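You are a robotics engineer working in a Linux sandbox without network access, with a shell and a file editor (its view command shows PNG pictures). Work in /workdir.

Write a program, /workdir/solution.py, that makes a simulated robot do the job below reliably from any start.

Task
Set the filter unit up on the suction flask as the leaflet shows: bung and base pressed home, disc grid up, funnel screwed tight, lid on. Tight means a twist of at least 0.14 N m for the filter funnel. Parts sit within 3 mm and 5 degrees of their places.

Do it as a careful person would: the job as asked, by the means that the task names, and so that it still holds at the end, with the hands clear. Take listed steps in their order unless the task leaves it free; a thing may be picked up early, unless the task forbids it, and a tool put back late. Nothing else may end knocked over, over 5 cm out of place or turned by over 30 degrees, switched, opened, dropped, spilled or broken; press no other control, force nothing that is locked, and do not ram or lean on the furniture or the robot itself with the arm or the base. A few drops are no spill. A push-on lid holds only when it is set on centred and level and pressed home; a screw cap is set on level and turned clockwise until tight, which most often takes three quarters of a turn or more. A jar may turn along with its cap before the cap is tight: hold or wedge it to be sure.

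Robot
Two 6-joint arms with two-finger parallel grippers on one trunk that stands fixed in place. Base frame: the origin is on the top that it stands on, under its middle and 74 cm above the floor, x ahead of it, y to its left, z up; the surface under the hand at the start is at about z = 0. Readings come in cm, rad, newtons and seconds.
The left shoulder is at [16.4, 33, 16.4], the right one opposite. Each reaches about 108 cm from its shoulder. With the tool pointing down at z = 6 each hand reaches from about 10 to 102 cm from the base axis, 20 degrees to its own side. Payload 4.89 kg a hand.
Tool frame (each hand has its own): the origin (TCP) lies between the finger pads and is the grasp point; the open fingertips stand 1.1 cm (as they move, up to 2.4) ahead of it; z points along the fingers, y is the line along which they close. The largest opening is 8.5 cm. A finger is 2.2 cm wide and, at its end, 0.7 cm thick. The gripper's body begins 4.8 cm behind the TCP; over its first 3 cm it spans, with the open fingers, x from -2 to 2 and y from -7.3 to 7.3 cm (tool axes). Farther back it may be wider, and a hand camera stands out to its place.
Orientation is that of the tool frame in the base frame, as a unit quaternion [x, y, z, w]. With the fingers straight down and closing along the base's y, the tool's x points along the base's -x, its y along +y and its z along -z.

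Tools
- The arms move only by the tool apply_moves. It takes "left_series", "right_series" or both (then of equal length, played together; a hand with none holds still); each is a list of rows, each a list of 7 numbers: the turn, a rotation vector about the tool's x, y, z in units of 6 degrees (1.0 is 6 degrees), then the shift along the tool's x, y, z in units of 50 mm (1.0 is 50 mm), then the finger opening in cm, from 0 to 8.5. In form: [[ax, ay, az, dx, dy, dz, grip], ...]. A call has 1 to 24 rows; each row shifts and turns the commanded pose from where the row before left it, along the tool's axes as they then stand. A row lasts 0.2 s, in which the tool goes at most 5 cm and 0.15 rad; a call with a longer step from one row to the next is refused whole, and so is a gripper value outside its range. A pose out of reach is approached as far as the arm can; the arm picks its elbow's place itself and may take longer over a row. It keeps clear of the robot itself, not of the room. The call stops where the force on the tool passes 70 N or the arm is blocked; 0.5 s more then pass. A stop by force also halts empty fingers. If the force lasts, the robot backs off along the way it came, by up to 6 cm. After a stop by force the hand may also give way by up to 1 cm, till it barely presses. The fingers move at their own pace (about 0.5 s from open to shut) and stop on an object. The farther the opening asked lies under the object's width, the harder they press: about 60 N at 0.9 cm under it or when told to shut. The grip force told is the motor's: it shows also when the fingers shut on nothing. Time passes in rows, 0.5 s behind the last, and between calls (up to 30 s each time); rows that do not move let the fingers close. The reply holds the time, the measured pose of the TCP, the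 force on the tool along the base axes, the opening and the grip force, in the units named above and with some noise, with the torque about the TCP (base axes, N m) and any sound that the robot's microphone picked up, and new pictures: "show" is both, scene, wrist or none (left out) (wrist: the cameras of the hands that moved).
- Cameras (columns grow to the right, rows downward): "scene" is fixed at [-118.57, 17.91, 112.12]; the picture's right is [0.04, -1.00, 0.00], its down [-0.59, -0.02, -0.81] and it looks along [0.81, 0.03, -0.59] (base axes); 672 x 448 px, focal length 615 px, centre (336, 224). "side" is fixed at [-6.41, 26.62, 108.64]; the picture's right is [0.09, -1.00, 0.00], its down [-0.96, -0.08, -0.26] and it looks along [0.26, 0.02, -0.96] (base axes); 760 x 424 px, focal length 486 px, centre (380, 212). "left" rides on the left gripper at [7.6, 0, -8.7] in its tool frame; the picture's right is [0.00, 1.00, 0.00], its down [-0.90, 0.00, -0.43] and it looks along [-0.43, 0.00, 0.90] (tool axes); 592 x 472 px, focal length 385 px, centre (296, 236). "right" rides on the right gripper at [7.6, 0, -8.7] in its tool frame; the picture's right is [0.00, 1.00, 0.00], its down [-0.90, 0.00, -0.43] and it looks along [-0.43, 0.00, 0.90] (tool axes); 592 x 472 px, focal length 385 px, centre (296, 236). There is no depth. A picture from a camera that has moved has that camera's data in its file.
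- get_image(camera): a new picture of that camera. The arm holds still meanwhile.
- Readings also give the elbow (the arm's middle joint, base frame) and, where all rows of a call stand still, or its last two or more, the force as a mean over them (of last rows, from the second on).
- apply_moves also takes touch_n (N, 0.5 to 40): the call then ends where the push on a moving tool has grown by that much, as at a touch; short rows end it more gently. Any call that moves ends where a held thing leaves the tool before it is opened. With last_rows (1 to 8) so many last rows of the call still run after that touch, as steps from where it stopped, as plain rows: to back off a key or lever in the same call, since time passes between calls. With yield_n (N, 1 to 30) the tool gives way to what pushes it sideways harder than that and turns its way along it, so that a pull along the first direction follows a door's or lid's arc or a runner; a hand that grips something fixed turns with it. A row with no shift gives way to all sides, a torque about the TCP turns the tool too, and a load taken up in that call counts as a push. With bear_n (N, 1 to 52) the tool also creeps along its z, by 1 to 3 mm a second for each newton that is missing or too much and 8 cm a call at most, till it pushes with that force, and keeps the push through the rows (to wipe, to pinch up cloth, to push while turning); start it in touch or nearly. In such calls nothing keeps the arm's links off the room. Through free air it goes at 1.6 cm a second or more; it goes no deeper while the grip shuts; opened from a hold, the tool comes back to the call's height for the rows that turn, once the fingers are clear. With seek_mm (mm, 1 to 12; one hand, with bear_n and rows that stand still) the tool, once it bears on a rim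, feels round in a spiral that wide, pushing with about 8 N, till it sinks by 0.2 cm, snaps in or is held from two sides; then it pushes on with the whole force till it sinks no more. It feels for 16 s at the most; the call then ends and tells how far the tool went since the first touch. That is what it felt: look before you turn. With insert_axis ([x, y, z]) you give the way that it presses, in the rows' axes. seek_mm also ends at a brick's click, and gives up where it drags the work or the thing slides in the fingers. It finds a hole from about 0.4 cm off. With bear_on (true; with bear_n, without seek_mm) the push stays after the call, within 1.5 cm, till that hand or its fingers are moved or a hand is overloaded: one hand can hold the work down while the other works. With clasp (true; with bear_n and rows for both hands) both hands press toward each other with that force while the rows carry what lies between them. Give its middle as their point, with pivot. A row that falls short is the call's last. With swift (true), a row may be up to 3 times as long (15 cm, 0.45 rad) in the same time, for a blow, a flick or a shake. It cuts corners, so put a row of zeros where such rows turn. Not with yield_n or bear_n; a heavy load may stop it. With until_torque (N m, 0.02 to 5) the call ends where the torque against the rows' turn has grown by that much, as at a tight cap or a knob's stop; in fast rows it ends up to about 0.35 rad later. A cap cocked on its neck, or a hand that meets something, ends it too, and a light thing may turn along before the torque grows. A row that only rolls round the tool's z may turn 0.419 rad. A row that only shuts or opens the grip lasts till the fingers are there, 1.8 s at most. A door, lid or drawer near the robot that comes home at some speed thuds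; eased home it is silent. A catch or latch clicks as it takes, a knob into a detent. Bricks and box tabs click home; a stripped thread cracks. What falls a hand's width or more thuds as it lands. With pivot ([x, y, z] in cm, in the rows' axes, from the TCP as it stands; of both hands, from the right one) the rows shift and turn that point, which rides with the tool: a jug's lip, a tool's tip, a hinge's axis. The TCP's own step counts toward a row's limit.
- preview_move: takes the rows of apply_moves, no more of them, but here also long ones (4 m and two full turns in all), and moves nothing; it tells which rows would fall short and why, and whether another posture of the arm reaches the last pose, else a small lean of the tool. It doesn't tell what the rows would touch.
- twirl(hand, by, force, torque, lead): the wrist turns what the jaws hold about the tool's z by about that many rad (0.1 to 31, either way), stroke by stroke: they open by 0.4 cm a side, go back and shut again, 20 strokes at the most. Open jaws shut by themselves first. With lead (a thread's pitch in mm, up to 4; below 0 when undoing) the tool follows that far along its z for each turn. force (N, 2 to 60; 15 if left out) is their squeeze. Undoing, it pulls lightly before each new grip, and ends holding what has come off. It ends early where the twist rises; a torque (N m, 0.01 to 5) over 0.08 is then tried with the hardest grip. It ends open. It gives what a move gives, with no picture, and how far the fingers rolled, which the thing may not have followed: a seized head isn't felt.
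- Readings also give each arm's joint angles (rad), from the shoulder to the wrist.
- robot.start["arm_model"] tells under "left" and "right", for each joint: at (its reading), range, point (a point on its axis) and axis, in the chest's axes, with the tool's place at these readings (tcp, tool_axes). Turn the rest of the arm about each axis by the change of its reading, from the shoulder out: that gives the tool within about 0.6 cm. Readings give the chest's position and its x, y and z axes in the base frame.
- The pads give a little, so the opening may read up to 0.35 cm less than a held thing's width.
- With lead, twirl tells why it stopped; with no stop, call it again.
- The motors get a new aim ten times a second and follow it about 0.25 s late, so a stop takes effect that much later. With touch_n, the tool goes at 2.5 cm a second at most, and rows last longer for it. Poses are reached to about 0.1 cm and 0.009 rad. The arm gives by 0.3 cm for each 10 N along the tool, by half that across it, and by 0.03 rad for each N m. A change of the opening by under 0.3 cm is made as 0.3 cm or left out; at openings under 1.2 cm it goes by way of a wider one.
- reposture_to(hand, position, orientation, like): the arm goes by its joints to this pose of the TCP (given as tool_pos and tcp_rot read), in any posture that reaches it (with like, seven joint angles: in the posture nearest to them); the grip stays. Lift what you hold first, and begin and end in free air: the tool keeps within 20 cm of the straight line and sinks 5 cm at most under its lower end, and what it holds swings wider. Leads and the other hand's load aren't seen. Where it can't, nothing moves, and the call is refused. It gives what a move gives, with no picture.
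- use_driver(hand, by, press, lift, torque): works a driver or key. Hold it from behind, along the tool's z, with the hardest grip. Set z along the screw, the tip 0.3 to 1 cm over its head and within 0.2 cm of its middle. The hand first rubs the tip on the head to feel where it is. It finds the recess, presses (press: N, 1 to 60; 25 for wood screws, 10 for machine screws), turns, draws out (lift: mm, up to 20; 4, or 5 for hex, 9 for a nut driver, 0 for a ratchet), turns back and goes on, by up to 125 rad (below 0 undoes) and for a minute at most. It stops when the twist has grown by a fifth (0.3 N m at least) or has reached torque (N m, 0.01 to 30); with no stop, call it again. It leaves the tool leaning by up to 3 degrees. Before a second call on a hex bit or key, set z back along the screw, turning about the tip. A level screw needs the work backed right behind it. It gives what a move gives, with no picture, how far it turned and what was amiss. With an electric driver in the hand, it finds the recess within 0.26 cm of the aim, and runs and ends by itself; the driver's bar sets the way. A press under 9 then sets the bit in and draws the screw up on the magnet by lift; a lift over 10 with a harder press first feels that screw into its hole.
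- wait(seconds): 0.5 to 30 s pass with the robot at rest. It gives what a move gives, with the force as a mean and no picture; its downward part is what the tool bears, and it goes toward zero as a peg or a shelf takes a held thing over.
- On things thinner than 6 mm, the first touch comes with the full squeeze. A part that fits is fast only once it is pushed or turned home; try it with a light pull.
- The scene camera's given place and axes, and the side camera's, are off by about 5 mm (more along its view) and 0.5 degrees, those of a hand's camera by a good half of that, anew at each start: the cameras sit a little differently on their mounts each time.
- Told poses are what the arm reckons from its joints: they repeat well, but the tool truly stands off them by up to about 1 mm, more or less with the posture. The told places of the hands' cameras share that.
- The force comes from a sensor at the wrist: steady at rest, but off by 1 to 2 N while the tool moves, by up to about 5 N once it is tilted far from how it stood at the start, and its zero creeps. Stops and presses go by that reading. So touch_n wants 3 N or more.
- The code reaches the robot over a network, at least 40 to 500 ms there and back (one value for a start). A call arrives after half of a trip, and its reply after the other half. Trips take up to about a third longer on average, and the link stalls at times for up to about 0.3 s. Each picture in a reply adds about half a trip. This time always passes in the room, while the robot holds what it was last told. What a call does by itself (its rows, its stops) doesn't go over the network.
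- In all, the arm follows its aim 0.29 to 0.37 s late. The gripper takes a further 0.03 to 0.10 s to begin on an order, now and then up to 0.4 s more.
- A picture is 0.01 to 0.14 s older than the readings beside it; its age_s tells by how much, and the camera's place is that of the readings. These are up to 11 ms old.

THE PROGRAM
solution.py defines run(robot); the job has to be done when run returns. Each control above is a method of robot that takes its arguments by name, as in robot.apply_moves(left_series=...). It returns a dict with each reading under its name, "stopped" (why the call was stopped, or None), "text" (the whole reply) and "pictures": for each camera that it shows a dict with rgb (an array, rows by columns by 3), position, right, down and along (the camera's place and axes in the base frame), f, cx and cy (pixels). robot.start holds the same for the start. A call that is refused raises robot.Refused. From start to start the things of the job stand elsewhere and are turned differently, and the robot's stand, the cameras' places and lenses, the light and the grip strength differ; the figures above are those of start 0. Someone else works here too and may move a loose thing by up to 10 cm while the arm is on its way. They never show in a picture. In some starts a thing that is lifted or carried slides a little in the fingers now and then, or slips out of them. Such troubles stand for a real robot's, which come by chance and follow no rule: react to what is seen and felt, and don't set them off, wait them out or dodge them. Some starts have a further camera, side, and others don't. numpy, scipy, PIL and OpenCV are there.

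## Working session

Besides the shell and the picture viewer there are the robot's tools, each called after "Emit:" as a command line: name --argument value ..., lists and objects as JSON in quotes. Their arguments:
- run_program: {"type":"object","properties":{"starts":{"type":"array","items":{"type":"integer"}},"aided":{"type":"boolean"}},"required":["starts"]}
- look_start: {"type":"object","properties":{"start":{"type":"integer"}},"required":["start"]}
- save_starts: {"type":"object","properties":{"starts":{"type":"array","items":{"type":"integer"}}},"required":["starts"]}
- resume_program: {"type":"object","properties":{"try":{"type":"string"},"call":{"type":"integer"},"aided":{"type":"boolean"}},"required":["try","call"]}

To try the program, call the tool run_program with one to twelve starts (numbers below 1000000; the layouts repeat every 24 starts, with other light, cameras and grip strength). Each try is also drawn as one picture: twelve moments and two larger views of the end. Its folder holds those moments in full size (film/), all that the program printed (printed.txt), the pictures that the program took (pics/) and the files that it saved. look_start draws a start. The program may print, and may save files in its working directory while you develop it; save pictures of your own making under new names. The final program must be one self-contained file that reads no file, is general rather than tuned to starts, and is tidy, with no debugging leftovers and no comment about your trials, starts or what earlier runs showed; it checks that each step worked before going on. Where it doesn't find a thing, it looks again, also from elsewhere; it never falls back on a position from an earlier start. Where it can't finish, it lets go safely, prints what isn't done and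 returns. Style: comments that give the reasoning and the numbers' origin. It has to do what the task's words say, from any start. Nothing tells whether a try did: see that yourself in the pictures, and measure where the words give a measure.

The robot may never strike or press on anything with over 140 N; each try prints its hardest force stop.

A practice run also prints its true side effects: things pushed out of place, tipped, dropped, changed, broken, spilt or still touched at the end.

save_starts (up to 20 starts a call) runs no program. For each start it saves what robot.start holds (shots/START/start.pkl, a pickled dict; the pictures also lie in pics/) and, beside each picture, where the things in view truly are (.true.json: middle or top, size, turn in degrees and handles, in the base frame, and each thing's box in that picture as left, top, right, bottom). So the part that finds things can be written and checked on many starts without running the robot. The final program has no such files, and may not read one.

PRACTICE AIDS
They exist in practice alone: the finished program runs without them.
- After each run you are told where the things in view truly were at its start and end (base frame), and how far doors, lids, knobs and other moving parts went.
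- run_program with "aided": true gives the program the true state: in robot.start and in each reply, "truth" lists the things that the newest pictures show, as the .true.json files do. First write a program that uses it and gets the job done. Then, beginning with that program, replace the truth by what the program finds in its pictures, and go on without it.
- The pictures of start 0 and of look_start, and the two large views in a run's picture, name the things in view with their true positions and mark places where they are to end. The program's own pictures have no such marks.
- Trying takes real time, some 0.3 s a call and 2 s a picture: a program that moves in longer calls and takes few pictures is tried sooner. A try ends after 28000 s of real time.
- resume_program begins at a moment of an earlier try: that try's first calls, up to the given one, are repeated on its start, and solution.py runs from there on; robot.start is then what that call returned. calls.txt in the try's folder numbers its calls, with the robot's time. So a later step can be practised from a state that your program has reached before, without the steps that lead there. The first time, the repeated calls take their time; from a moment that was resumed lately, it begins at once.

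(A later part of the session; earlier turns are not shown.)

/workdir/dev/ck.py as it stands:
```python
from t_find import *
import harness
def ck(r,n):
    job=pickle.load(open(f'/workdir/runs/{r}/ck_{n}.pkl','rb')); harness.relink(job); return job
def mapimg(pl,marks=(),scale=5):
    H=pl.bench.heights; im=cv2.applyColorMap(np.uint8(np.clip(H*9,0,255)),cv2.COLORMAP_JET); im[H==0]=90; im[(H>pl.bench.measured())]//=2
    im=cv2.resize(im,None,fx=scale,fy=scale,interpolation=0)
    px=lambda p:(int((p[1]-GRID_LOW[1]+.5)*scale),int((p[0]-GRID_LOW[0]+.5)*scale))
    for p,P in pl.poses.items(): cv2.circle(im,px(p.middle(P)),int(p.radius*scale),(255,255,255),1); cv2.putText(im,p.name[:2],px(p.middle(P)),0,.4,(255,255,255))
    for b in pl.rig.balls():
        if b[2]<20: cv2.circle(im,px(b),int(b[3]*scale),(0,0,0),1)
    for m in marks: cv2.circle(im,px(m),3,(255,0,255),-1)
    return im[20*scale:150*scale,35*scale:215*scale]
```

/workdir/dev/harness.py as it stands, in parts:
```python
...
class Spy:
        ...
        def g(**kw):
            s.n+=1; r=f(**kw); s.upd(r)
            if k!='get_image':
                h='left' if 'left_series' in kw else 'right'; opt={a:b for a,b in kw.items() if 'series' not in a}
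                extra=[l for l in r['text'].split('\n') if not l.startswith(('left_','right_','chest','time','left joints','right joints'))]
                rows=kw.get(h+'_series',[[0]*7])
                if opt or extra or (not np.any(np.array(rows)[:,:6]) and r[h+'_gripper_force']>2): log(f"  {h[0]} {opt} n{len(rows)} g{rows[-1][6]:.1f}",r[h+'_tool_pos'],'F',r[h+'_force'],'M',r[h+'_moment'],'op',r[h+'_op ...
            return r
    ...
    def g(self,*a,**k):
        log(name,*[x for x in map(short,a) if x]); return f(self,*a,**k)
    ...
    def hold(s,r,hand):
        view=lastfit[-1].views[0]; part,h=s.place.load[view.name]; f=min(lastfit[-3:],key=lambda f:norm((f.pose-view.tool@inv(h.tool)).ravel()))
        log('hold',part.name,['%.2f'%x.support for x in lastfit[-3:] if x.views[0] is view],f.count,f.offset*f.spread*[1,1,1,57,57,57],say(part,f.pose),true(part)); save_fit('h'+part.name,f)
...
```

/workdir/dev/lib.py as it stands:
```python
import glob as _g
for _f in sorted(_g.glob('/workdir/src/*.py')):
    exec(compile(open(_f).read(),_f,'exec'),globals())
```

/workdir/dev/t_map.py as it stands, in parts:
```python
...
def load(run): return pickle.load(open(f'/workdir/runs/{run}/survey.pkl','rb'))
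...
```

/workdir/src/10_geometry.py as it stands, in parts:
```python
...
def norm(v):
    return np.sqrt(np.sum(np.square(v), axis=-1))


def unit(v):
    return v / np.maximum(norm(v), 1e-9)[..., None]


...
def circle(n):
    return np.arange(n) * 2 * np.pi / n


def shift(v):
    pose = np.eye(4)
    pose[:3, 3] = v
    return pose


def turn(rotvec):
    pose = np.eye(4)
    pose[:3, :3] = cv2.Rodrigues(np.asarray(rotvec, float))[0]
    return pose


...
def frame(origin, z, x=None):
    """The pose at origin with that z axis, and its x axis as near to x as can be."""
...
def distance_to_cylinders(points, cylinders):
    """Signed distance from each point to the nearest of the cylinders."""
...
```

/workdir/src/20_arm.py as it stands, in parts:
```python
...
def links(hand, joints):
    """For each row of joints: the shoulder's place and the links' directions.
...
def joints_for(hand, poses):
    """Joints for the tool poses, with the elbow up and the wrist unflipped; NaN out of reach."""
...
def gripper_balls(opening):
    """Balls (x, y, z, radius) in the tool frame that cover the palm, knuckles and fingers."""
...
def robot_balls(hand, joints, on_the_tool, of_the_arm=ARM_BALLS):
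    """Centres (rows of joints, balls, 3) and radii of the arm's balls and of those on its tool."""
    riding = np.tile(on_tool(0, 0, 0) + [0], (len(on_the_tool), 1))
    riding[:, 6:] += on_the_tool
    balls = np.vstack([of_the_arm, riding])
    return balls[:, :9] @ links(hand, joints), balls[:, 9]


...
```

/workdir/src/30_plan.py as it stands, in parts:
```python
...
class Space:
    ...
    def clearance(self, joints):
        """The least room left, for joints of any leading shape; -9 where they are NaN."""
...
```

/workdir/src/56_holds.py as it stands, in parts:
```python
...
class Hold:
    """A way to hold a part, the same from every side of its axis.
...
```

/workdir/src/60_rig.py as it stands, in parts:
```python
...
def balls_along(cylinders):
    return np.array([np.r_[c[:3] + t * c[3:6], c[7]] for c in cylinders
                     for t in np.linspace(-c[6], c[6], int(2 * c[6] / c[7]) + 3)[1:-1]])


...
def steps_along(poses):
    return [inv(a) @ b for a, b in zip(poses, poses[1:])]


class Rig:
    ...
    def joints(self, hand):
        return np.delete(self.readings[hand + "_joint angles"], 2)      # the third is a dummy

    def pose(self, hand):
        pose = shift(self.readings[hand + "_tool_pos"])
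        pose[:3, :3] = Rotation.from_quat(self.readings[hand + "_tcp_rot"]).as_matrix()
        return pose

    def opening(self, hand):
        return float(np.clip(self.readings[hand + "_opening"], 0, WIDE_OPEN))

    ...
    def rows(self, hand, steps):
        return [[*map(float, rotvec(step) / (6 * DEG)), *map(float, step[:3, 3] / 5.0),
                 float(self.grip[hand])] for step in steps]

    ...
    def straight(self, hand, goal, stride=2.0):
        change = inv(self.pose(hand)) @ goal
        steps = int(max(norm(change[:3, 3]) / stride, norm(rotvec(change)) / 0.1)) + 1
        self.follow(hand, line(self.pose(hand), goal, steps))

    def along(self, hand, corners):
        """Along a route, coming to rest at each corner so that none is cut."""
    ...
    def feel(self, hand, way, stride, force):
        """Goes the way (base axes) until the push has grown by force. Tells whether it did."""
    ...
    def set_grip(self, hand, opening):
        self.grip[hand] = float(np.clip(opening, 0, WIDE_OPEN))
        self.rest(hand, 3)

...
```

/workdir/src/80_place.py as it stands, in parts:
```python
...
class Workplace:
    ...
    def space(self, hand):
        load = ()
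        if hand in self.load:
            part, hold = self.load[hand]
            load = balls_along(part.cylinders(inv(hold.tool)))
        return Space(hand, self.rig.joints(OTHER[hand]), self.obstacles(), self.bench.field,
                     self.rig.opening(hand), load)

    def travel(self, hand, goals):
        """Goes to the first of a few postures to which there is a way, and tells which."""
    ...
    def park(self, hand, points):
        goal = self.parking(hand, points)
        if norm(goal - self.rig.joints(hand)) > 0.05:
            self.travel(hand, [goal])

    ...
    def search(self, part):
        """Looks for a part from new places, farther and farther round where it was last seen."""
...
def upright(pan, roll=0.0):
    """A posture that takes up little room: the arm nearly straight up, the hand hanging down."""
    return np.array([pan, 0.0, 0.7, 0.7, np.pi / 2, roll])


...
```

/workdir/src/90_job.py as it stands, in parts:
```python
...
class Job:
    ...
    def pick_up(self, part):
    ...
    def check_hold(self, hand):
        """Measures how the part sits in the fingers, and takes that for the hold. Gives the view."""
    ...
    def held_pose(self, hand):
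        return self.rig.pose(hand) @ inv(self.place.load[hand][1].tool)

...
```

Emit:
run_program --starts '[0]' --aided true

```text
start 0: the program ran to its end; ended at 3 s after 16 calls; force stops 0; side effects: none; picture: runs/033_start0/film.png
truly, at the start (base frame, cm): suction flask middle [23.6, 10.6, 5.5], turned 142.0 degrees; filter disc middle [3.7, -13.1, 0.5], turned 114.0 degrees; funnel lid middle [6.6, 10.3, 1.3], turned -42.0 degrees; silicone bung middle [-7.3, 11.2, 1.4], turned -85.0 degrees; filter base middle [11.2, 25.2, 2.8], turned 159.0 degrees; filter funnel middle [16.0, 1.0, 2.8], turned -71.0 degrees; filter leaflet middle [36.9, -7.1, 13.3], turned -145.0 degrees; scrap tray middle [55.9, 61.5, 1.4], turned -135.0 degrees; new plate middle [53.7, 79.2, 0.5], turned -135.0 degrees; stem holder middle [25.8, 25.8, 1.8], turned -135.0 degrees
truly, at the end (base frame, cm): suction flask middle [23.6, 10.6, 5.5], turned 142.0 degrees; filter disc middle [3.7, -13.1, 0.5], turned 114.0 degrees; funnel lid middle [6.6, 10.3, 1.3], turned -42.0 degrees; silicone bung middle [-7.3, 11.2, 1.4], turned -85.0 degrees; filter base middle [11.2, 25.2, 2.8], turned 159.0 degrees; filter funnel middle [16.0, 1.0, 2.8], turned -71.0 degrees; filter leaflet middle [36.9, -7.1, 13.3], turned -145.0 degrees; scrap tray middle [55.9, 61.5, 1.4], turned -135.0 degrees; new plate middle [53.7, 79.2, 0.5], turned -135.0 degrees; stem holder middle [25.8, 25.8, 1.8], turned -135.0 degrees
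filter base', 'centre': [11.2, 25.2, 2.8], 'size': [5.6, 5.6, 8.2], 'yaw': 159.0, 'tilt': 90, 'foot_top_z': [0.0, 5.6]}, {'name': 'filter funnel', 'centre': [16.0, 1.0, 2.8], 'size': [5.8, 5.8, 7.8], 'yaw': -71.0, 'tilt': 91, 'foot_top_z': [-0.1, 5.8]}, {'name': 'filter leaflet', 'centre': [36.9, -7.1, 13.3], 'size': [42.0, 19.3, 26.5], 'yaw': -145.0, 'tilt': 0, 'foot_top_z': [0.0, 26.5]}, {'name': 'scrap tray', 'centre': [55.9, 61.5, 1.4], 'size': [15.0, 11.5, 2.8], 'yaw': -135.0, 'tilt': 0, 'foot_top_z': [0.0, 2.8]}, {'name': 'new plate', 'centre': [53.7, 79.2, 0.5], 'size': [5.4, 5.4, 0.9], 'yaw': -135.0, 'tilt': 0, 'foot_top_z': [0.0, 0.9]}, {'name': 'stem holder', 'centre': [25.8, 25.8, 1.8], 'size': [7.0, 7.0, 3.6], 'yaw': -135.0, 'tilt': 0, 'foot_top_z': [0.0, 3.6]}]}
42.5 5 [nan nan nan nan nan nan] 0.13 {'stopped': None, 'text': 'right hand would fall short: row 2 (row 2: the arm would meet the other arm; short by 6.0 cm and 0.0 rad; no clear posture reaches the last pose from here)', 'right hand would fall short': 'row 2 (row 2: the arm would meet the other arm; short by 6.0 cm and 0.0 rad; no clear posture reaches the last pose from here)', 'truth': [{'name': 'suction flask', 'centre': [23.6, 10.6, 5.5], 'size': [9.2, 8.7, 11.0], 'yaw': 142.0, 'tilt': 0, 'foot_top_z': [0.0, 11.0]}, {'name': 'filter disc', 'centre': [3.7, -13.1, 0.5], 'size': [4.1, 4.1, 0.9], 'yaw': 114.0, 'tilt': 0, 'foot_top_z': [0.0, 0.9]}, {'name': 'funnel lid', 'centre': [6.6, 10.3, 1.3], 'size': [5.7, 5.7, 2.6], 'yaw': -42.0, 'tilt': 0, 'foot_top_z': [0.0, 2.6]}, {'name': 'silicone bung', 'centre': [-7.3, 11.2, 1.4], 'size': [4.2, 4.2, 2.7], 'yaw': -85.0, 'tilt': 0, 'foot_top_z': [0.0, 2.7]}, {'name': 'filter base', 'centre': [11.2, 25.2, 2.8], 'size': [5.6, 5.6, 8.2], 'yaw': 159.0, 'tilt':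 90, 'foot_top_z': [0.0, 5.6]}, {'name': 'filter funnel', 'centre': [16.0, 1.0, 2.8], 'size': [5.8, 5.8, 7.8], 'yaw': -71.0, 'tilt': 91, 'foot_top_z': [-0.1, 5.8]}, {'name': 'filter leaflet', 'centre': [36.9, -7.1, 13.3], 'size': [42.0, 19.3, 26.5], 'yaw': -145.0, 'tilt': 0, 'foot_top_z': [0.0, 26.5]}, {'name': 'scrap tray', 'centre': [55.9, 61.5, 1.4], 'size': [15.0, 11.5, 2.8], 'yaw': -135.0, 'tilt': 0, 'foot_top_z': [0.0, 2.8]}, {'name': 'new plate', 'centre': [53.7, 79.2, 0.5], 'size': [5.4, 5.4, 0.9], 'yaw': -135.0, 'tilt': 0, 'foot_top_z': [0.0, 0.9]}, {'name': 'stem holder', 'centre': [25.8, 25.8, 1.8], 'size': [7.0, 7.0, 3.6], 'yaw': -135.0, 'tilt': 0, 'foot_top_z': [0.0, 3.6]}]}
```

```bash
cd /workdir; sed "s/'truth'.*//; s/'right hand would fall short':.*//" runs/033_start0/printed.txt | cut -c1-330
```

```text
[-0.86 -0.15  1.81  1.66  1.57 -0.86] [0.7  0.36 1.3  1.66 1.57 0.7 ]
0 16 [nan nan nan nan nan nan] 0.10 {'stopped': None, 'text': 'every row is in reach', 'every row is in reach': '', 
0 12 [nan nan nan nan nan nan] 0.10 {'stopped': None, 'text': 'every row is in reach', 'every row is in reach': '', 
0 9 [nan nan nan nan nan nan] 0.10 {'stopped': None, 'text': 'every row is in reach', 'every row is in reach': '', 
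0 7 [nan nan nan nan nan nan] 0.13 {'stopped': None, 'text': 'right hand would fall short: row 2 (row 2: the arm would meet the other arm; short by 1.4 cm and 0.0 rad; no clear posture reaches the last pose from here)', 
0 5 [nan nan nan nan nan nan] 0.13 {'stopped': None, 'text': 'right hand would fall short: row 2 (row 2: the arm would meet the other arm; short by 3.4 cm and 0.0 rad; no clear posture reaches the last pose from here)', 
20 16 [nan nan nan nan nan nan] 0.09 {'stopped': None, 'text': 'every row is in reach', 'every row is in reach': '', 
20 12 [nan nan nan nan nan nan] 0.10 {'stopped': None, 'text': 'every row is in reach', 'every row is in reach': '', 
20 9 [nan nan nan nan nan nan] 0.10 {'stopped': None, 'text': 'every row is in reach', 'every row is in reach': '', 
20 7 [nan nan nan nan nan nan] 0.10 {'stopped': None, 'text': 'every row is in reach', 'every row is in reach': '', 
20 5 [nan nan nan nan nan nan] 0.10 {'stopped': None, 'text': 'every row is in reach', 'every row is in reach': '', 
42.5 16 [ 0.59  0.46  0.74 -0.36  0.26 -0.  ] 0.10 {'stopped': None, 'text': 'every row is in reach', 'every row is in reach': '', 
42.5 12 [nan nan nan nan nan nan] 0.09 {'stopped': None, 'text': 'every row is in reach', 'every row is in reach': '', 
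42.5 9 [nan nan nan nan nan nan] 0.12 {'stopped': None, 'text': 'right hand would fall short: row 2 (row 2: the arm would meet the other arm; short by 2.0 cm and 0.0 rad; no clear posture reaches the last pose from here)', 
42.5 7 [nan nan nan nan nan nan] 0.12 {'stopped': None, 'text': 'right hand would fall short: row 2 (row 2: the arm would meet the other arm; short by 4.0 cm and 0.0 rad; no clear posture reaches the last pose from here)', 
42.5 5 [nan nan nan nan nan nan] 0.13 {'stopped': None, 'text': 'right hand would fall short: row 2 (row 2: the arm would meet the other arm; short by 6.0 cm and 0.0 rad; no clear posture reaches the last pose from here)', 
```

```bash
cd /workdir; cat > solution.py <<'E'
import sys,re; sys.path.insert(0,'/workdir/dev')
from ck import *
def run(robot):
    rig=Rig(robot); h='right'; rng=np.random.default_rng(1); D=[]
    rig.set_grip(h,0)
    for hh in HANDS: rig.straight(hh,shift(20*Z)@rig.pose(hh),4)
    def probe(p,d,tag):
        goal=frame(p+d*2.46,-d,Z+.01*X)
        try: t=robot.preview_move(right_series=rig.rows(h,steps_along([rig.pose(h),goal@shift(-14*Z),goal])))['text']
        except robot.Refused: return
        m=re.search(r'short: row 2 \(row 2: the arm would meet (.*?); short by ([\d.]+) cm and ([\d.]+) rad',t)
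        if m and float(m[3])<.02: D.append((tag,rig.joints('left'),p+d*float(m[2]),d,float(m[2]),m[1]))
        elif 'every row' in t: D.append((tag,rig.joints('left'),p,d,0,'free'))
    def many(B,n,tag,allb):
        k=0
        while k<n:
            b=B[rng.integers(len(B))]; d=unit(rng.normal(size=3)); p=b[:3]+b[3]*d
            if (norm(allb[:,:3]-p)-allb[:,3]).min()<-.1 or (norm(allb[:,:3]-p-9*d)-allb[:,3]).min()<7 or (p+27*d)[2]<4 or norm(p+27*d-SHOULDER)>92: continue
            k+=1; probe(p-2*d,d,tag)
    allb=lambda:np.vstack([FIXED_BALLS,left()])
    def left():
        c,r=robot_balls('left',rig.joints('left'),np.vstack([gripper_balls(8.5),CAMERA_BALLS]),SEEN_BALLS); B=np.c_[c[0],r]; return B[B[:,3]>1.5]
    many(balls_along(MAST),350,'mast',allb())
    many(left(),500,'arm',allb())
    for q in ([-.5,.2,1.2,1.4,1.57,0],[.5,.1,1.4,1.5,1.57,0],[.5,.1,1.4,2.7,2.5,2]):
        rig.along('left',[rig.joints('left'),np.array(q)]) if q[0]<0 else (rig.along(h,[rig.joints(h),np.array([0,0,1.2,1.2,1.57,0])]),rig.along('left',[rig.joints('left'),np.array(q)]))
        many(left(),600,'arm',allb())
    pickle.dump(D,open('probe.pkl','wb')); print(len(D))
E
```

```text
(no output)
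```

Emit:
run_program --starts '[0]' --aided true

```text
start 0: the program ran to its end; ended at 227 s after 2659 calls; force stops 0; side effects: none; picture: runs/034_start0/film.png
truly, at the start (base frame, cm): suction flask middle [23.6, 10.6, 5.5], turned 142.0 degrees; filter disc middle [3.7, -13.1, 0.5], turned 114.0 degrees; funnel lid middle [6.6, 10.3, 1.3], turned -42.0 degrees; silicone bung middle [-7.3, 11.2, 1.4], turned -85.0 degrees; filter base middle [11.2, 25.2, 2.8], turned 159.0 degrees; filter funnel middle [16.0, 1.0, 2.8], turned -71.0 degrees; filter leaflet middle [36.9, -7.1, 13.3], turned -145.0 degrees; scrap tray middle [55.9, 61.5, 1.4], turned -135.0 degrees; new plate middle [53.7, 79.2, 0.5], turned -135.0 degrees; stem holder middle [25.8, 25.8, 1.8], turned -135.0 degrees
truly, at the end (base frame, cm): suction flask middle [23.6, 10.6, 5.5], turned 142.0 degrees; filter disc middle [3.7, -13.1, 0.5], turned 114.0 degrees; funnel lid middle [6.6, 10.3, 1.3], turned -42.0 degrees; silicone bung middle [-7.3, 11.2, 1.4], turned -85.0 degrees; filter base middle [11.2, 25.2, 2.8], turned 159.0 degrees; filter funnel middle [16.0, 1.0, 2.8], turned -71.0 degrees
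530
```

```bash
cd /workdir/dev; cat > t_pr.py <<'E'
from exp import *
import collections
D=pickle.load(open('../runs/034_start0/probe.pkl','rb'))
print(collections.Counter((d[0],d[5]) for d in D))
for d in sorted([d for d in D if d[0]=='mast'],key=lambda d:d[2][2])[::3]:
    ax=unit(np.array([-30,0,120.])); o=d[2]-[0,0,10]; r=o-ax*(o@ax)
    print(d[2],'r %.1f'%norm(r),r,'gap %.1f'%distance_to_cylinders(d[2][None],MAST)[0],d[4],d[5])
G=collections.defaultdict(list)
for d in D:
    if d[0]!='arm': continue
    c,r=robot_balls('left',d[1],np.vstack([gripper_balls(8.5),CAMERA_BALLS]),SEEN_BALLS); g=norm(c[0]-d[2])-r; k=g.argmin(); G[k].append(round(float(g[k]),1) if d[5]!='free' else -9)
for k in sorted(G): print(k,SEEN_BALLS[k,1:] if k<len(SEEN_BALLS) else '',sorted(G[k]))
E
python3 t_pr.py
```

```text
Counter({('arm', 'the other arm'): 403, ('arm', 'free'): 63, ('mast', "the robot's body"): 56, ('mast', 'free'): 7, ('arm', "the robot's body"): 1})
[ 4.29 -3.47  4.42] r 4.5 [ 2.73 -3.47  0.68] gap -0.3 1.9 the robot's body
[6.39 0.72 9.34] r 6.1 [5.86 0.72 1.46] gap -1.3 0 free
[ 5.2  -1.65 10.94] r 5.5 [ 5.11 -1.65  1.28] gap -0.1 0 free
[ 6.22 -5.65 14.55] r 9.1 [ 6.92 -5.65  1.73] gap 3.9 5.4 the robot's body
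[ 0.29 -0.45 16.86] r 2.0 [ 1.89 -0.45  0.47] gap -1.4 0.6 the robot's body
[-0.3  -0.43 20.61] r 2.3 [ 2.22 -0.43  0.55] gap -1.1 1.0 the robot's body
[-2.57 -1.03 28.83] r 2.3 [ 2.01 -1.03  0.5 ] gap -1.1 1.0 the robot's body
[-3.14 -1.32 29.3 ] r 2.1 [ 1.59 -1.32  0.4 ] gap -1.3 0.7 the robot's body
[-2.55 -0.4  30.48] r 2.5 [ 2.42 -0.4   0.6 ] gap -0.9 1.3 the robot's body
[-3.25 -0.02 33.36] r 2.5 [ 2.44 -0.02  0.61] gap -0.9 1.2 the robot's body
[-3.94 -1.23 34.89] r 2.5 [ 2.14 -1.23  0.54] gap -0.9 1.3 the robot's body
[-4.79 -1.16 38.17] r 2.5 [ 2.12 -1.16  0.53] gap -0.9 1.2 the robot's body
[-4.97 -0.32 40.97] r 2.7 [ 2.61 -0.32  0.65] gap -0.7 1.6 the robot's body
[-5.32 -0.34 41.49] r 2.5 [ 2.4  -0.34  0.6 ] gap -0.9 1.2 the robot's body
[-6.32  0.29 45.79] r 2.6 [2.47 0.29 0.62] gap -0.8 1.2 the robot's body
[-8.91 -1.84 53.57] r 2.7 [ 1.87 -1.84  0.47] gap -0.7 1.5 the robot's body
[-9.93 -1.27 58.06] r 2.4 [ 1.97 -1.27  0.49] gap -1.0 1.0 the robot's body
[-10.24  -0.66  62.02] r 2.8 [ 2.61 -0.66  0.65] gap -0.6 1.5 the robot's body
[-12.04  -2.02  65.58] r 2.7 [ 1.75 -2.02  0.44] gap -0.7 1.7 the robot's body
[-11.89  -0.29  67.38] r 2.4 [ 2.31 -0.29  0.58] gap -1.0 1.0 the robot's body
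[-13.15  -1.65  71.06] r 2.6 [ 1.99 -1.65  0.5 ] gap -0.8 1.3 the robot's body
0 [5.  0.  0.  0.  0.  0.  0.  0.  6.2] [1.1, 1.5, 1.6, 1.6, 1.9, 2.2, 3.0]
1 [8.  0.  0.  0.  0.  0.  0.  0.  6.2] [0.5, 1.2, 1.5]
2 [11.   0.   0.   0.   0.   0.   0.   0.   6.2] [1.9, 2.4]
3 [14.   0.   0.   0.   0.   0.   0.   0.   6.2] [2.5, 2.7, 2.7, 2.8]
4 [18.6  3.8  0.   0.   0.   0.   0.   0.   2.7] [1.2, 1.2, 1.2, 1.4, 1.4, 1.4, 1.5, 1.5, 1.5, 1.5, 1.6, 1.6, 1.7, 1.8, 1.8, 1.9, 1.9, 1.9, 1.9, 1.9, 2.1, 2.2, 2.2, 2.2, 2.3, 2.4, 2.4, 2.5, 2.7, 2.7, 2.7, 2.7, 2.8, 3.0]
5 [18.6   2.69  2.69  0.    0.    0.    0.    0.    2.7 ] [0.3, 0.3, 0.5, 0.5, 0.6, 0.8, 0.8, 1.0, 1.1, 1.1, 1.1, 1.1, 1.2, 1.2, 1.2, 1.3, 1.3, 1.4, 1.4, 1.4, 1.4, 1.4, 1.4, 1.4, 1.4, 1.6, 1.7, 1.7, 1.8, 1.9, 1.9, 1.9, 2.1, 2.1, 2.1, 2.5, 2.7, 3.0]
6 [18.6  0.   3.8  0.   0.   0.   0.   0.   2.7] [-0.4, -0.2, -0.1, -0.1, 0.0, -0.0, 0.2, 0.3, 0.5, 0.6, 0.6, 0.6, 0.6, 0.7, 0.8, 0.8, 0.8, 0.8, 0.9, 1.0, 1.1, 1.1, 1.1, 1.2, 1.4, 1.5, 1.6, 1.7, 2.1]
7 [18.6  -2.69  2.69  0.    0.    0.    0.    0.    2.7 ] [0.0, 0.0, 0.2, 0.2, 0.3, 0.3, 0.7, 0.9, 0.9, 1.1, 1.3, 1.4, 1.5, 2.1, 2.5]
8 [18.6 -3.8  0.   0.   0.   0.   0.   0.   2.7] [0.3, 0.3, 0.5, 0.6, 0.8, 0.9, 1.1, 1.4, 2.1]
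9 [18.6  -2.69 -2.69  0.    0.    0.    0.    0.    2.7 ] [-0.1, -0.0, 0.0, 0.2, 0.3, 0.3, 0.4, 0.4, 0.4, 0.4, 0.6, 0.8, 0.8, 0.9, 1.1, 1.1, 1.4, 1.4, 1.9]
10 [18.6 -0.  -3.8  0.   0.   0.   0.   0.   2.7] [-0.0, 0.0, -0.0, 0.3, 0.3, 0.5, 0.6, 0.6, 0.8, 0.9, 0.9, 1.1, 1.2, 1.5]
11 [18.6   2.69 -2.69  0.    0.    0.    0.    0.    2.7 ] [0.5, 0.6, 0.6, 0.8, 0.9, 0.9, 0.9, 1.2, 1.2, 1.2, 1.3, 1.3, 1.4, 1.4, 1.4, 1.5, 1.6, 1.7, 1.8, 2.1, 2.1, 2.2, 2.2, 2.2, 2.2, 2.4, 2.5, 2.6, 2.6, 2.8, 3.0]
12 [13.8   4.25  0.    0.    0.    0.    0.    0.    6.1 ] [2.1, 2.1, 2.5, 2.7]
13 [13.8  8.5  0.   0.   0.   0.   0.   0.   6.1] [0.5, 0.6, 0.6, 0.6, 0.8, 0.8, 0.9, 1.1, 1.1, 1.2, 1.2, 1.2, 1.2, 1.2, 1.4, 1.5, 1.5, 1.6, 1.7, 1.8, 1.8, 1.8, 2.4, 2.5, 2.7, 2.7, 2.8, 3.0]
14 [13.8  12.75  0.    0.    0.    0.    0.    0.    5.  ] [0.0, 0.2, 0.2, 0.3, 0.3, 0.4, 0.5, 0.6, 0.8, 0.8, 0.8, 0.9]
15 [13.8 17.   0.   0.   0.   0.   0.   0.   5. ] [-0.0, -0.0, 0.0, 0.2, 0.2, 0.2, 0.3, 0.3, 0.3, 0.3, 0.3, 0.3, 0.4, 0.5, 0.6, 0.6, 0.6, 0.6, 0.8, 0.8, 0.8, 0.9]
16 [13.8  21.25  0.    0.    0.    0.    0.    0.    5.  ] [0.0, 0.0, 0.0, 0.2, 0.2, 0.2, 0.2, 0.3, 0.4, 0.5, 0.5, 0.6, 0.6, 0.6, 0.6, 0.8, 0.8, 0.8]
17 [13.8 25.5  0.   0.   0.   0.   0.   0.   5. ] [0.0, 0.2, 0.3, 0.3, 0.3, 0.3, 0.3, 0.3, 0.4, 0.5, 0.5, 0.5, 0.5, 0.5, 0.7, 0.7, 0.8]
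18 [13.8  29.75  0.    0.    0.    0.    0.    0.    5.  ] [0.2, 0.3, 0.7, 1.1]
19 [13.8 34.   0.   0.   0.   0.   0.   0.   6.1] [0.2, 0.2, 0.9, 1.3, 3.3, 4.3]
20 [13.8  38.25  0.    0.    0.    0.    0.    0.    6.1 ] [3.3]
22 [15.5 42.5  0.   0.   0.   0.   0.   0.   7. ] [-0.5, -0.4, -0.3, -0.3, -0.1, -0.1, -0.1, 0.2, 0.2, 0.3, 0.3, 0.5, 0.5, 1.1, 1.1, 1.1, 1.2, 1.4, 1.8, 2.4, 3.9, 4.3, 4.3, 4.3, 4.6, 4.9]
23 [11.  42.5  0.   0.   0.   0.   0.   0.   6.3] [1.5]
27 [ 0.7  42.5   0.    7.84  0.    0.    0.    0.    5.3 ] [0.3, 0.5, 0.6, 0.8, 0.9]
28 [ 0.7  42.5   0.   11.76  0.    0.    0.    0.    4.4 ] [-0.1]
29 [ 0.7  42.5   0.   15.68  0.    0.    0.    0.    4.4 ] [0.4]
30 [ 0.7 42.5  0.  19.6  0.   0.   0.   0.   4.4] [-0.2, -0.1, 0.4]
31 [ 0.7  42.5   0.   23.52  0.    0.    0.    0.    4.4 ] [-0.1, -0.1, -0.1, 0.0, 0.3]
32 [ 0.7  42.5   0.   27.44  0.    0.    0.    0.    4.4 ] [0.2]
33 [ 0.7  42.5   0.   31.36  0.    0.    0.    0.    4.4 ] [0.2]
37 [ 2.  42.5  0.  39.2  0.   0.   0.   0.   4.5] [3.8]
40 [13.4 42.5  0.  39.2 -2.   0.   0.   0.   4.5] [-0.3, -0.2, -0.1, -0.1, -0.1, -0.1, -0.1, 0.0]
41 [13.4 42.5  0.  39.2  2.   0.   0.   0.   4.5] [-0.4, -0.3, -0.2, -0.1, 0.0, 0.0, 0.2, 0.3]
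42 [13.4 42.5  0.  39.2  6.   0.   0.   0.   4.5] [-0.4, 0.0, 0.0]
43 [13.4 42.5  0.  39.2 10.   0.   0.  -2.8  4.3] [-0.5, -0.1, -0.1, -0.1, 0.0, 0.0, 0.2, 0.2, 0.3, 0.3, 0.9, 1.0, 7.7]
44 [13.4 42.5  0.  39.2 10.   0.   0.   0.7  4.3] [0.0, 0.0, 0.2, 0.2, 0.6]
45 [13.4 42.5  0.  39.2 10.   0.   0.   4.2  4.3] [-0.1, -0.1, 0.5, 0.5, 0.6]
46 [13.4 42.5  0.  39.2 10.   0.   0.   8.2  4.3] [-9, -9, -9, -9]
47 [13.4 42.5  0.  39.2 10.   0.   0.  11.7  4.3] [-9]
48  [-9, -9, -9]
49  [-9, -9, -9, -9, -9, -9]
50  [-9, -9, -9, -9, -9, -9, -9, -9, -9, -9, -9, -9, -9]
51  [-9, -9, -9, -9, -9, -9, -9, -9, -9, -9, -9, -9, -9, -9, -9, -9, -9]
64  [-9]
66  [-9, -9]
79  [-9, -9, -9, -9, -9, -9]
80  [-9, -9]
81  [-9, -9, -9, -9]
82  [-9, -9, -9, -9]
```

```bash
cd /workdir/dev; cat > t_pr2.py <<'E'
from exp import *
from scipy.optimize import least_squares
import matplotlib; matplotlib.use('Agg')
E
python3 t_pr2.py 2>&1 | tail -1; cat > t_pr2.py <<'E'
from exp import *
from scipy.optimize import least_squares
D=[d for f in glob.glob('../runs/03[45]_start0/probe.pkl') for d in pickle.load(open(f,'rb')) if d[0]=='arm' and d[5]=='the other arm']
U=[];
for d in D:
    sh,side,up,ac,fore,wr,x,y,z=links('left',d[1])[0]; o=d[2]-sh; U.append([o@side,o@up,o@ac,o[2]])
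U=np.array(U)
def sphere(P,x0):
    r=least_squares(lambda x:norm(P-x[:3])-x[3],x0,loss='cauchy',f_scale=.2); print(r.x,len(P),np.percentile(r.fun,[5,25,50,75,95]))
sphere(U[(U[:,1]<8)&(U[:,0]>12)&(abs(U[:,2])<10),:3],[14,0,0,8])
m=(U[:,0]<12)&(U[:,1]<10)&(abs(U[:,2])<10); print(U[m])
m=(abs(U[:,1]-42)<12)&(abs(U[:,2])<13); print(U[m][np.argsort(U[m,1])][:,:3].T.round(1).T.tolist())
E
python3 t_pr2.py
```

```text
ModuleNotFoundError: No module named 'matplotlib'
[13.54  2.51 -0.61  9.65] 204 [-0.73 -0.34 -0.01  0.3   0.77]
[[ 5.75  2.37  7.39  1.63]
 [ 6.43  3.36  6.86  2.68]
 [ 2.8   3.65  8.16  2.83]
 [ 6.04  4.47  6.68  3.79]
 [11.39  9.85  6.43  9.17]
 [11.64  2.03  8.34  1.2 ]
 [ 7.57  0.04  6.69 -0.62]
 [ 8.37 -0.73  7.35 -1.44]
 [ 5.62 -0.82  7.23 -1.53]
 [ 9.65 -1.4   7.86 -2.16]
 [ 6.28  2.91  7.03  2.2 ]
 [11.53  9.28  6.9   8.56]
 [ 9.18  0.15  7.58 -0.59]
 [ 3.55  0.06  8.27 -0.75]]
[[13.5, 30.4, 6.0], [16.9, 30.4, 4.1], [19.6, 30.8, -3.3], [12.3, 31.9, 5.7], [23.1, 33.0, 1.1], [24.2, 34.5, 0.3], [24.0, 35.2, -3.0], [20.9, 35.9, -8.3], [24.8, 36.1, 0.1], [24.5, 36.2, -2.5], [24.1, 36.3, -3.9], [15.6, 37.1, 9.1], [21.1, 37.4, -7.8], [4.9, 42.0, 10.9], [24.9, 42.2, -0.5], [23.2, 43.6, -4.1], [21.5, 44.3, 5.2], [20.8, 44.4, 5.9], [20.5, 44.4, -6.2], [23.3, 44.5, -2.4], [22.6, 45.2, -2.9], [21.1, 45.5, 4.0], [17.2, 45.5, 6.4], [5.3, 45.8, 10.6], [20.4, 46.0, 4.5], [19.0, 46.2, 5.1], [18.8, 46.3, -5.3], [20.7, 46.3, 3.2], [19.3, 46.5, 4.2], [17.8, 46.6, 5.1], [4.0, 46.8, 12.9], [19.6, 46.9, 3.4], [18.5, 47.0, 4.0], [18.2, 47.2, -3.9], [5.1, 47.3, 9.4], [18.0, 47.4, -3.7], [18.6, 47.7, -2.4], [9.1, 47.7, 5.4], [4.9, 48.1, 9.2], [4.4, 48.2, 9.9]]
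```

```bash
cd /workdir
cat > solution.py <<'E'
import sys,re; sys.path.insert(0,'/workdir/dev')
from ck import *
def run(robot):
    job=ck('031_start11',130); rig=job.rig; rig.robot=robot; pl=job.place; h='right'; rng=np.random.default_rng(1); D=[]
    HOLDS[BASE][:]=[Hold(5.5,6.55,1.3,0,0,0)]
    job.pick_up(BASE); job.check_hold(h); rig.set_grip(h,0); hold=pl.load[h][1]; print(inv(hold.tool))
    pl.park(h,[np.array([50.,-50,0])])
    def left():
        c,r=robot_balls('left',rig.joints('left'),np.vstack([gripper_balls(8.5),CAMERA_BALLS]),SEEN_BALLS); B=np.c_[c[0],r]; return B[B[:,3]>1.5]
    def many(B,n):
        allb=np.vstack([FIXED_BALLS,left()]); sp=pl.space(h); J=[]
        for _ in range(n*60):
            b=B[rng.integers(len(B))]; d=unit(rng.normal(size=3)); p=b[:3]+b[3]*d
            if (norm(allb[:,:3]-p)-allb[:,3]).min()<-.3 or (norm(allb[:,:3]-p-9*d)-allb[:,3]).min()<7 or any(norm(p-j[0])<3.5 for j in J): continue
            P=np.array([[frame(p+s*d,d)@turn(a*Z)@hold.tool for s in (7,3,-1)] for a in circle(4)]); q=joints_for(h,P)
            ok=~np.isnan(q).any((1,2))&(sp.clearance(q[:,0])>0)&(abs(q[:,:,5]).max(1)<1)
            if ok.any(): J.append((p,d,q[ok][0,0]))
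            if len(J)==n: break
        print(len(J))
        while J:
            p,d,q=J.pop(int(np.argmin([norm((j[2]-rig.joints(h))*LEVER) for j in J])))
            try: pl.travel(h,[q])
            except Setback as e: print(e); continue
            a=rig.pose(h); t=rig.feel(h,-8*d,.34,4.0); text=rig.readings['text']
            D.append((rig.joints('left'),job.held_pose(h)[:3,3],d,t,'out of reach' in text,p))
            try: rig.straight(h,a)
            except Setback as e: print(e)
            pickle.dump(D,open('touch.pkl','wb'))
            if rig.opening(h)<5: print('lost'); raise SystemExit
    q0=rig.joints('left')[0]; print(rig.joints('left'))
    pl.travel('left',[np.array([0.2,.6,1.0,1.6,1.57,0])]); B=left(); many(B[22:],70)
    pl.park(h,[np.array([50.,0,0])])
    pl.travel('left',[np.array([0.,.7,.4,1.1,1.57,0])]); B=left(); many(B[:30],70)
    print(job.held_pose(h)@[0,0,4.1,1],[t for t in robot.get_image(camera=h)['truth'] if 'base' in t['name']])
E
```

```text
(no output)
```

Emit:
resume_program --try "031_start11" --call 130 --aided true

```text
start 11: the program ran to its end; ended at 421 s after 47 calls; force stops 0; side effects: wj filter base is still touched; picture: runs/035_start11/film.png
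truly, at the start (base frame, cm): suction flask middle [49.8, -54.0, 5.5], turned -105.0 degrees; filter disc middle [41.3, -24.4, 0.5], turned -22.0 degrees; funnel lid middle [34.6, -32.5, 1.3], turned 74.0 degrees; silicone bung middle [28.6, -14.7, 1.4], turned 3.0 degrees; filter base middle [72.7, -42.7, 4.7], turned 169.0 degrees; filter funnel middle [50.3, -32.8, 2.8], turned 175.0 degrees; filter leaflet middle [30.6, -64.5, 13.3], turned 127.0 degrees; green oxygen sensor middle [23.6, -8.1, 4.3], turned 135.0 degrees
truly, at the end (base frame, cm): suction flask middle [49.7, -54.0, 5.5], turned -105.0 degrees; filter disc middle [41.3, -24.4, 0.5], turned -22.0 degrees; funnel lid middle [34.6, -32.5, 1.3], turned 74.0 degrees; silicone bung middle [49.8, -53.8, 11.1], turned 120.0 degrees; filter base middle [43.4, -40.5, 61.7], turned 155.0 degrees; filter funnel middle [50.3, -32.8, 2.8], turned 175.0 degrees
[[ 1.   -0.   -0.01 -0.03]
 [ 0.   -1.    0.   -0.02]
 [-0.01 -0.   -1.    7.32]
 [ 0.    0.    0.    1.  ]]
[ 0.18  0.01  0.69  0.69  1.57 -0.79]
10
the right arm has no free way
8
the right arm has no free way
the right arm has no free way
the right arm has no free way
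the right arm has no free way
the right arm has no free way
the right arm has no free way
the right arm has no free way
the right arm has no free way
[ 43.85 -40.43  61.6    1.  ] [{'name': 'filter base', 'centre': [43.4, -40.5, 61.7], 'size': [5.6, 5.6, 8.2], 'yaw': 155.0, 'tilt': 1, 'foot_top_z': [57.5, 65.8]}]
```

```bash
cd /workdir/dev; cat > t_b.py <<'E'
from ck import *
job=ck('031_start11',130); rig=job.rig; pl=job.place; h='right'; rng=np.random.default_rng(1)
hold=Hold(5.5,6.55,1.3,0,0,0); pl.load[h]=BASE,hold; rig.readings['right_opening']=5.4
def left():
    c,r=robot_balls('left',rig.joints('left'),np.vstack([gripper_balls(8.5),CAMERA_BALLS]),SEEN_BALLS); B=np.c_[c[0],r]; return B[B[:,3]>1.5]
for d in pickle.load(open('../runs/035_start11/touch.pkl','rb')):
    rig.readings['left_joint angles']=np.insert(d[0],2,0); B=left(); g=norm(B[:,:3]-d[1])-B[:,3]; print(g.argmin(),'%.1f'%g.min(),d[3:5])
for q in ([.2,.6,1,1.6,1.57,0],[.6,.3,1.2,1.5,1.57,0],[.8,.2,1.4,1.6,1.57,0],[0,.7,.4,1.1,1.57,0],[-.4,.4,1.2,1.6,1.57,0],[0,1,.4,.4,1.57,0],[.5,1,.4,-.1,1.57,0]):
    rig.readings['left_joint angles']=np.insert(q,2,0); B=left()
    allb=np.vstack([FIXED_BALLS,left()]); sp=pl.space(h); J=[]
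    for _ in range(3000):
        k=rng.integers(len(B)); b=B[k]; d=unit(rng.normal(size=3)); p=b[:3]+b[3]*d
        if (norm(allb[:,:3]-p)-allb[:,3]).min()<-.5 or (norm(allb[:,:3]-p-9*d)-allb[:,3]).min()<7 or any(norm(p-j[0])<3.5 for j in J): continue
        P=np.array([[frame(p+s*d,d)@turn(a*Z)@hold.tool for s in (10,3,-1)] for a in circle(4)]); qq=joints_for(h,P)
        ok=~np.isnan(qq).any((1,2))&(sp.clearance(qq[:,0])>0)&(abs(qq[:,:,5]).max(1)<1.5)
        if ok.any(): J.append((p,d,qq[ok][0,0],k))
    print(q,'%.1f'%pl.space('left').clearance(np.array(q)),len(J),sorted(int(j[3]) for j in J))
E
python3 t_b.py
```

```text
40 -0.2 (True, False)
51 -0.6 (True, False)
57 -0.3 (True, False)
42 -0.7 (False, False)
43 -0.6 (False, False)
45 -0.5 (True, False)
47 -0.5 (False, False)
55 -0.7 (False, False)
41 -0.8 (False, False)
[0.2, 0.6, 1, 1.6, 1.57, 0] -1.4 9 [19, 20, 22, 40, 42, 45, 47, 50, 55]
[0.6, 0.3, 1.2, 1.5, 1.57, 0] 4.3 13 [22, 40, 42, 43, 43, 46, 47, 48, 49, 51, 52, 54, 58]
[0.8, 0.2, 1.4, 1.6, 1.57, 0] 3.8 17 [10, 28, 31, 32, 36, 40, 42, 43, 44, 47, 48, 50, 51, 54, 55, 57, 58]
[0, 0.7, 0.4, 1.1, 1.57, 0] 3.8 3 [13, 15, 22]
[-0.4, 0.4, 1.2, 1.6, 1.57, 0] 1.2 4 [2, 11, 14, 24]
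[0, 1, 0.4, 0.4, 1.57, 0] -3.4 6 [3, 11, 13, 16, 17, 51]
[0.5, 1, 0.4, -0.1, 1.57, 0] 1.7 21 [14, 15, 16, 17, 18, 19, 19, 22, 22, 31, 40, 42, 43, 43, 45, 47, 47, 49, 50, 51, 55]
```

```bash
cd /workdir; python3 - <<'E'
s=open('solution.py').read()
s=s.replace("for s in (7,3,-1)","for s in (10,3,-1)").replace("max(1)<1)","max(1)<1.5)").replace("range(n*60)","range(25000)").replace("<3.5 for","<2.5 for").replace("-8*d,.34","-11.5*d,.25").replace("<-.3 or","<-.5 or")
i=s.index("    q0=rig"); j=s.index("    print(job.held_pose")
s=s[:i]+"""    for q in ([.5,1,.4,-.1,1.57,0],[.25,.9,.4,-.1,1.57,0],[.8,.2,1.4,1.6,1.57,0],[-.4,.4,1.2,1.6,1.57,0]):
        try:
            pl.travel(h,[upright(0.)]); pl.travel('left',[np.array(q)]); many(left()[:40],25)
        except Setback as e: print(q,e)
"""+s[j:]
open('solution.py','w').write(s)
E
```

```text
(no output)
```

Emit:
resume_program --try "031_start11" --call 130 --aided true

```text
start 11: the program ran to its end; ended at 400 s after 39 calls; force stops 0; side effects: none; picture: runs/036_start11/film.png
truly, at the start (base frame, cm): suction flask middle [49.8, -54.0, 5.5], turned -105.0 degrees; filter disc middle [41.3, -24.4, 0.5], turned -22.0 degrees; funnel lid middle [34.6, -32.5, 1.3], turned 74.0 degrees; silicone bung middle [28.6, -14.7, 1.4], turned 3.0 degrees; filter base middle [72.7, -42.7, 4.7], turned 169.0 degrees; filter funnel middle [50.3, -32.8, 2.8], turned 175.0 degrees; filter leaflet middle [30.6, -64.5, 13.3], turned 127.0 degrees; green oxygen sensor middle [23.6, -8.1, 4.3], turned 135.0 degrees
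truly, at the end (base frame, cm): suction flask middle [49.7, -54.0, 5.5], turned -105.0 degrees; filter disc middle [41.3, -24.4, 0.5], turned -22.0 degrees; funnel lid middle [34.6, -32.5, 1.3], turned 74.0 degrees; silicone bung middle [49.8, -53.8, 11.1], turned 120.0 degrees; filter base middle [33.7, 2.8, 2.8], turned 25.0 degrees; filter funnel middle [50.3, -32.8, 2.8], turned 175.0 degrees; green oxygen sensor middle [23.6, -8.1, 4.3], turned 135.0 degrees; blue acidity sensor middle [21.1, -5.5, 4.3], turned 135.0 degrees; yellow turbidity sensor middle [18.5, -3.0, 4.3], turned 135.0 degrees; red conductivity sensor middle [16.0, -0.4, 4.3], turned 135.0 degrees; wiper shaft middle [13.4, 2.1, 5.5], turned 135.0 degrees; sensor holder middle [17.0, -1.4, 2.5], turned 135.0 degrees
[[ 1.   -0.   -0.   -0.02]
 [ 0.   -1.    0.01 -0.04]
 [-0.   -0.01 -1.    7.36]
 [ 0.    0.    0.    1.  ]]
25
it slipped out of the fingers
lost
```

```bash
cd /workdir/dev; cat > t_b.py <<'E'
from ck import *
R=[]
for d in pickle.load(open('../runs/036_start11/touch.pkl','rb')):
    c,r=robot_balls('left',d[0],np.zeros((0,4)),SEEN_BALLS); g=norm(c[0]-d[1])-r
    c,r=robot_balls('left',d[0],np.zeros((0,4))); g2=norm(c[0]-d[1])-r
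    sh,side,up,ac,fore=links('left',d[0])[0][:5]; o=d[1]-sh; e=o-UPPER_ARM*up
    R.append((g.argmin(),'gap %4.1f bulky %4.1f | side %5.1f up %5.1f ac %5.1f r %4.1f | fore %5.1f fac %5.1f'%(g.min(),g2.min(),o@side,o@up,o@ac,np.hypot(o@side-13.8,o@ac),e@fore,e@np.cross(side,fore)),d[3:5]))
for r in sorted(R): print(*r)
E
python3 t_b.py
```

```text
19 gap  2.4 bulky  0.1 | side  20.5 up  35.6 ac   5.1 r  8.4 | fore  -4.4 fac  -7.4 (True, False)
22 gap  0.3 bulky  0.3 | side  21.1 up  44.3 ac   4.3 r  8.5 | fore   3.3 fac  -3.3 (True, False)
22 gap -0.5 bulky -0.5 | side  19.5 up  47.2 ac   2.2 r  6.1 | fore   5.2 fac  -0.2 (True, False)
22 gap -0.9 bulky -0.9 | side  18.4 up  47.7 ac  -1.3 r  4.8 | fore   4.3 fac   3.2 (True, False)
22 gap -1.2 bulky -1.2 | side  17.2 up  47.9 ac   1.1 r  3.6 | fore   5.4 fac   1.1 (False, False)
22 gap -1.2 bulky -1.2 | side  19.9 up  46.1 ac  -0.2 r  6.2 | fore   3.3 fac   1.6 (False, False)
```

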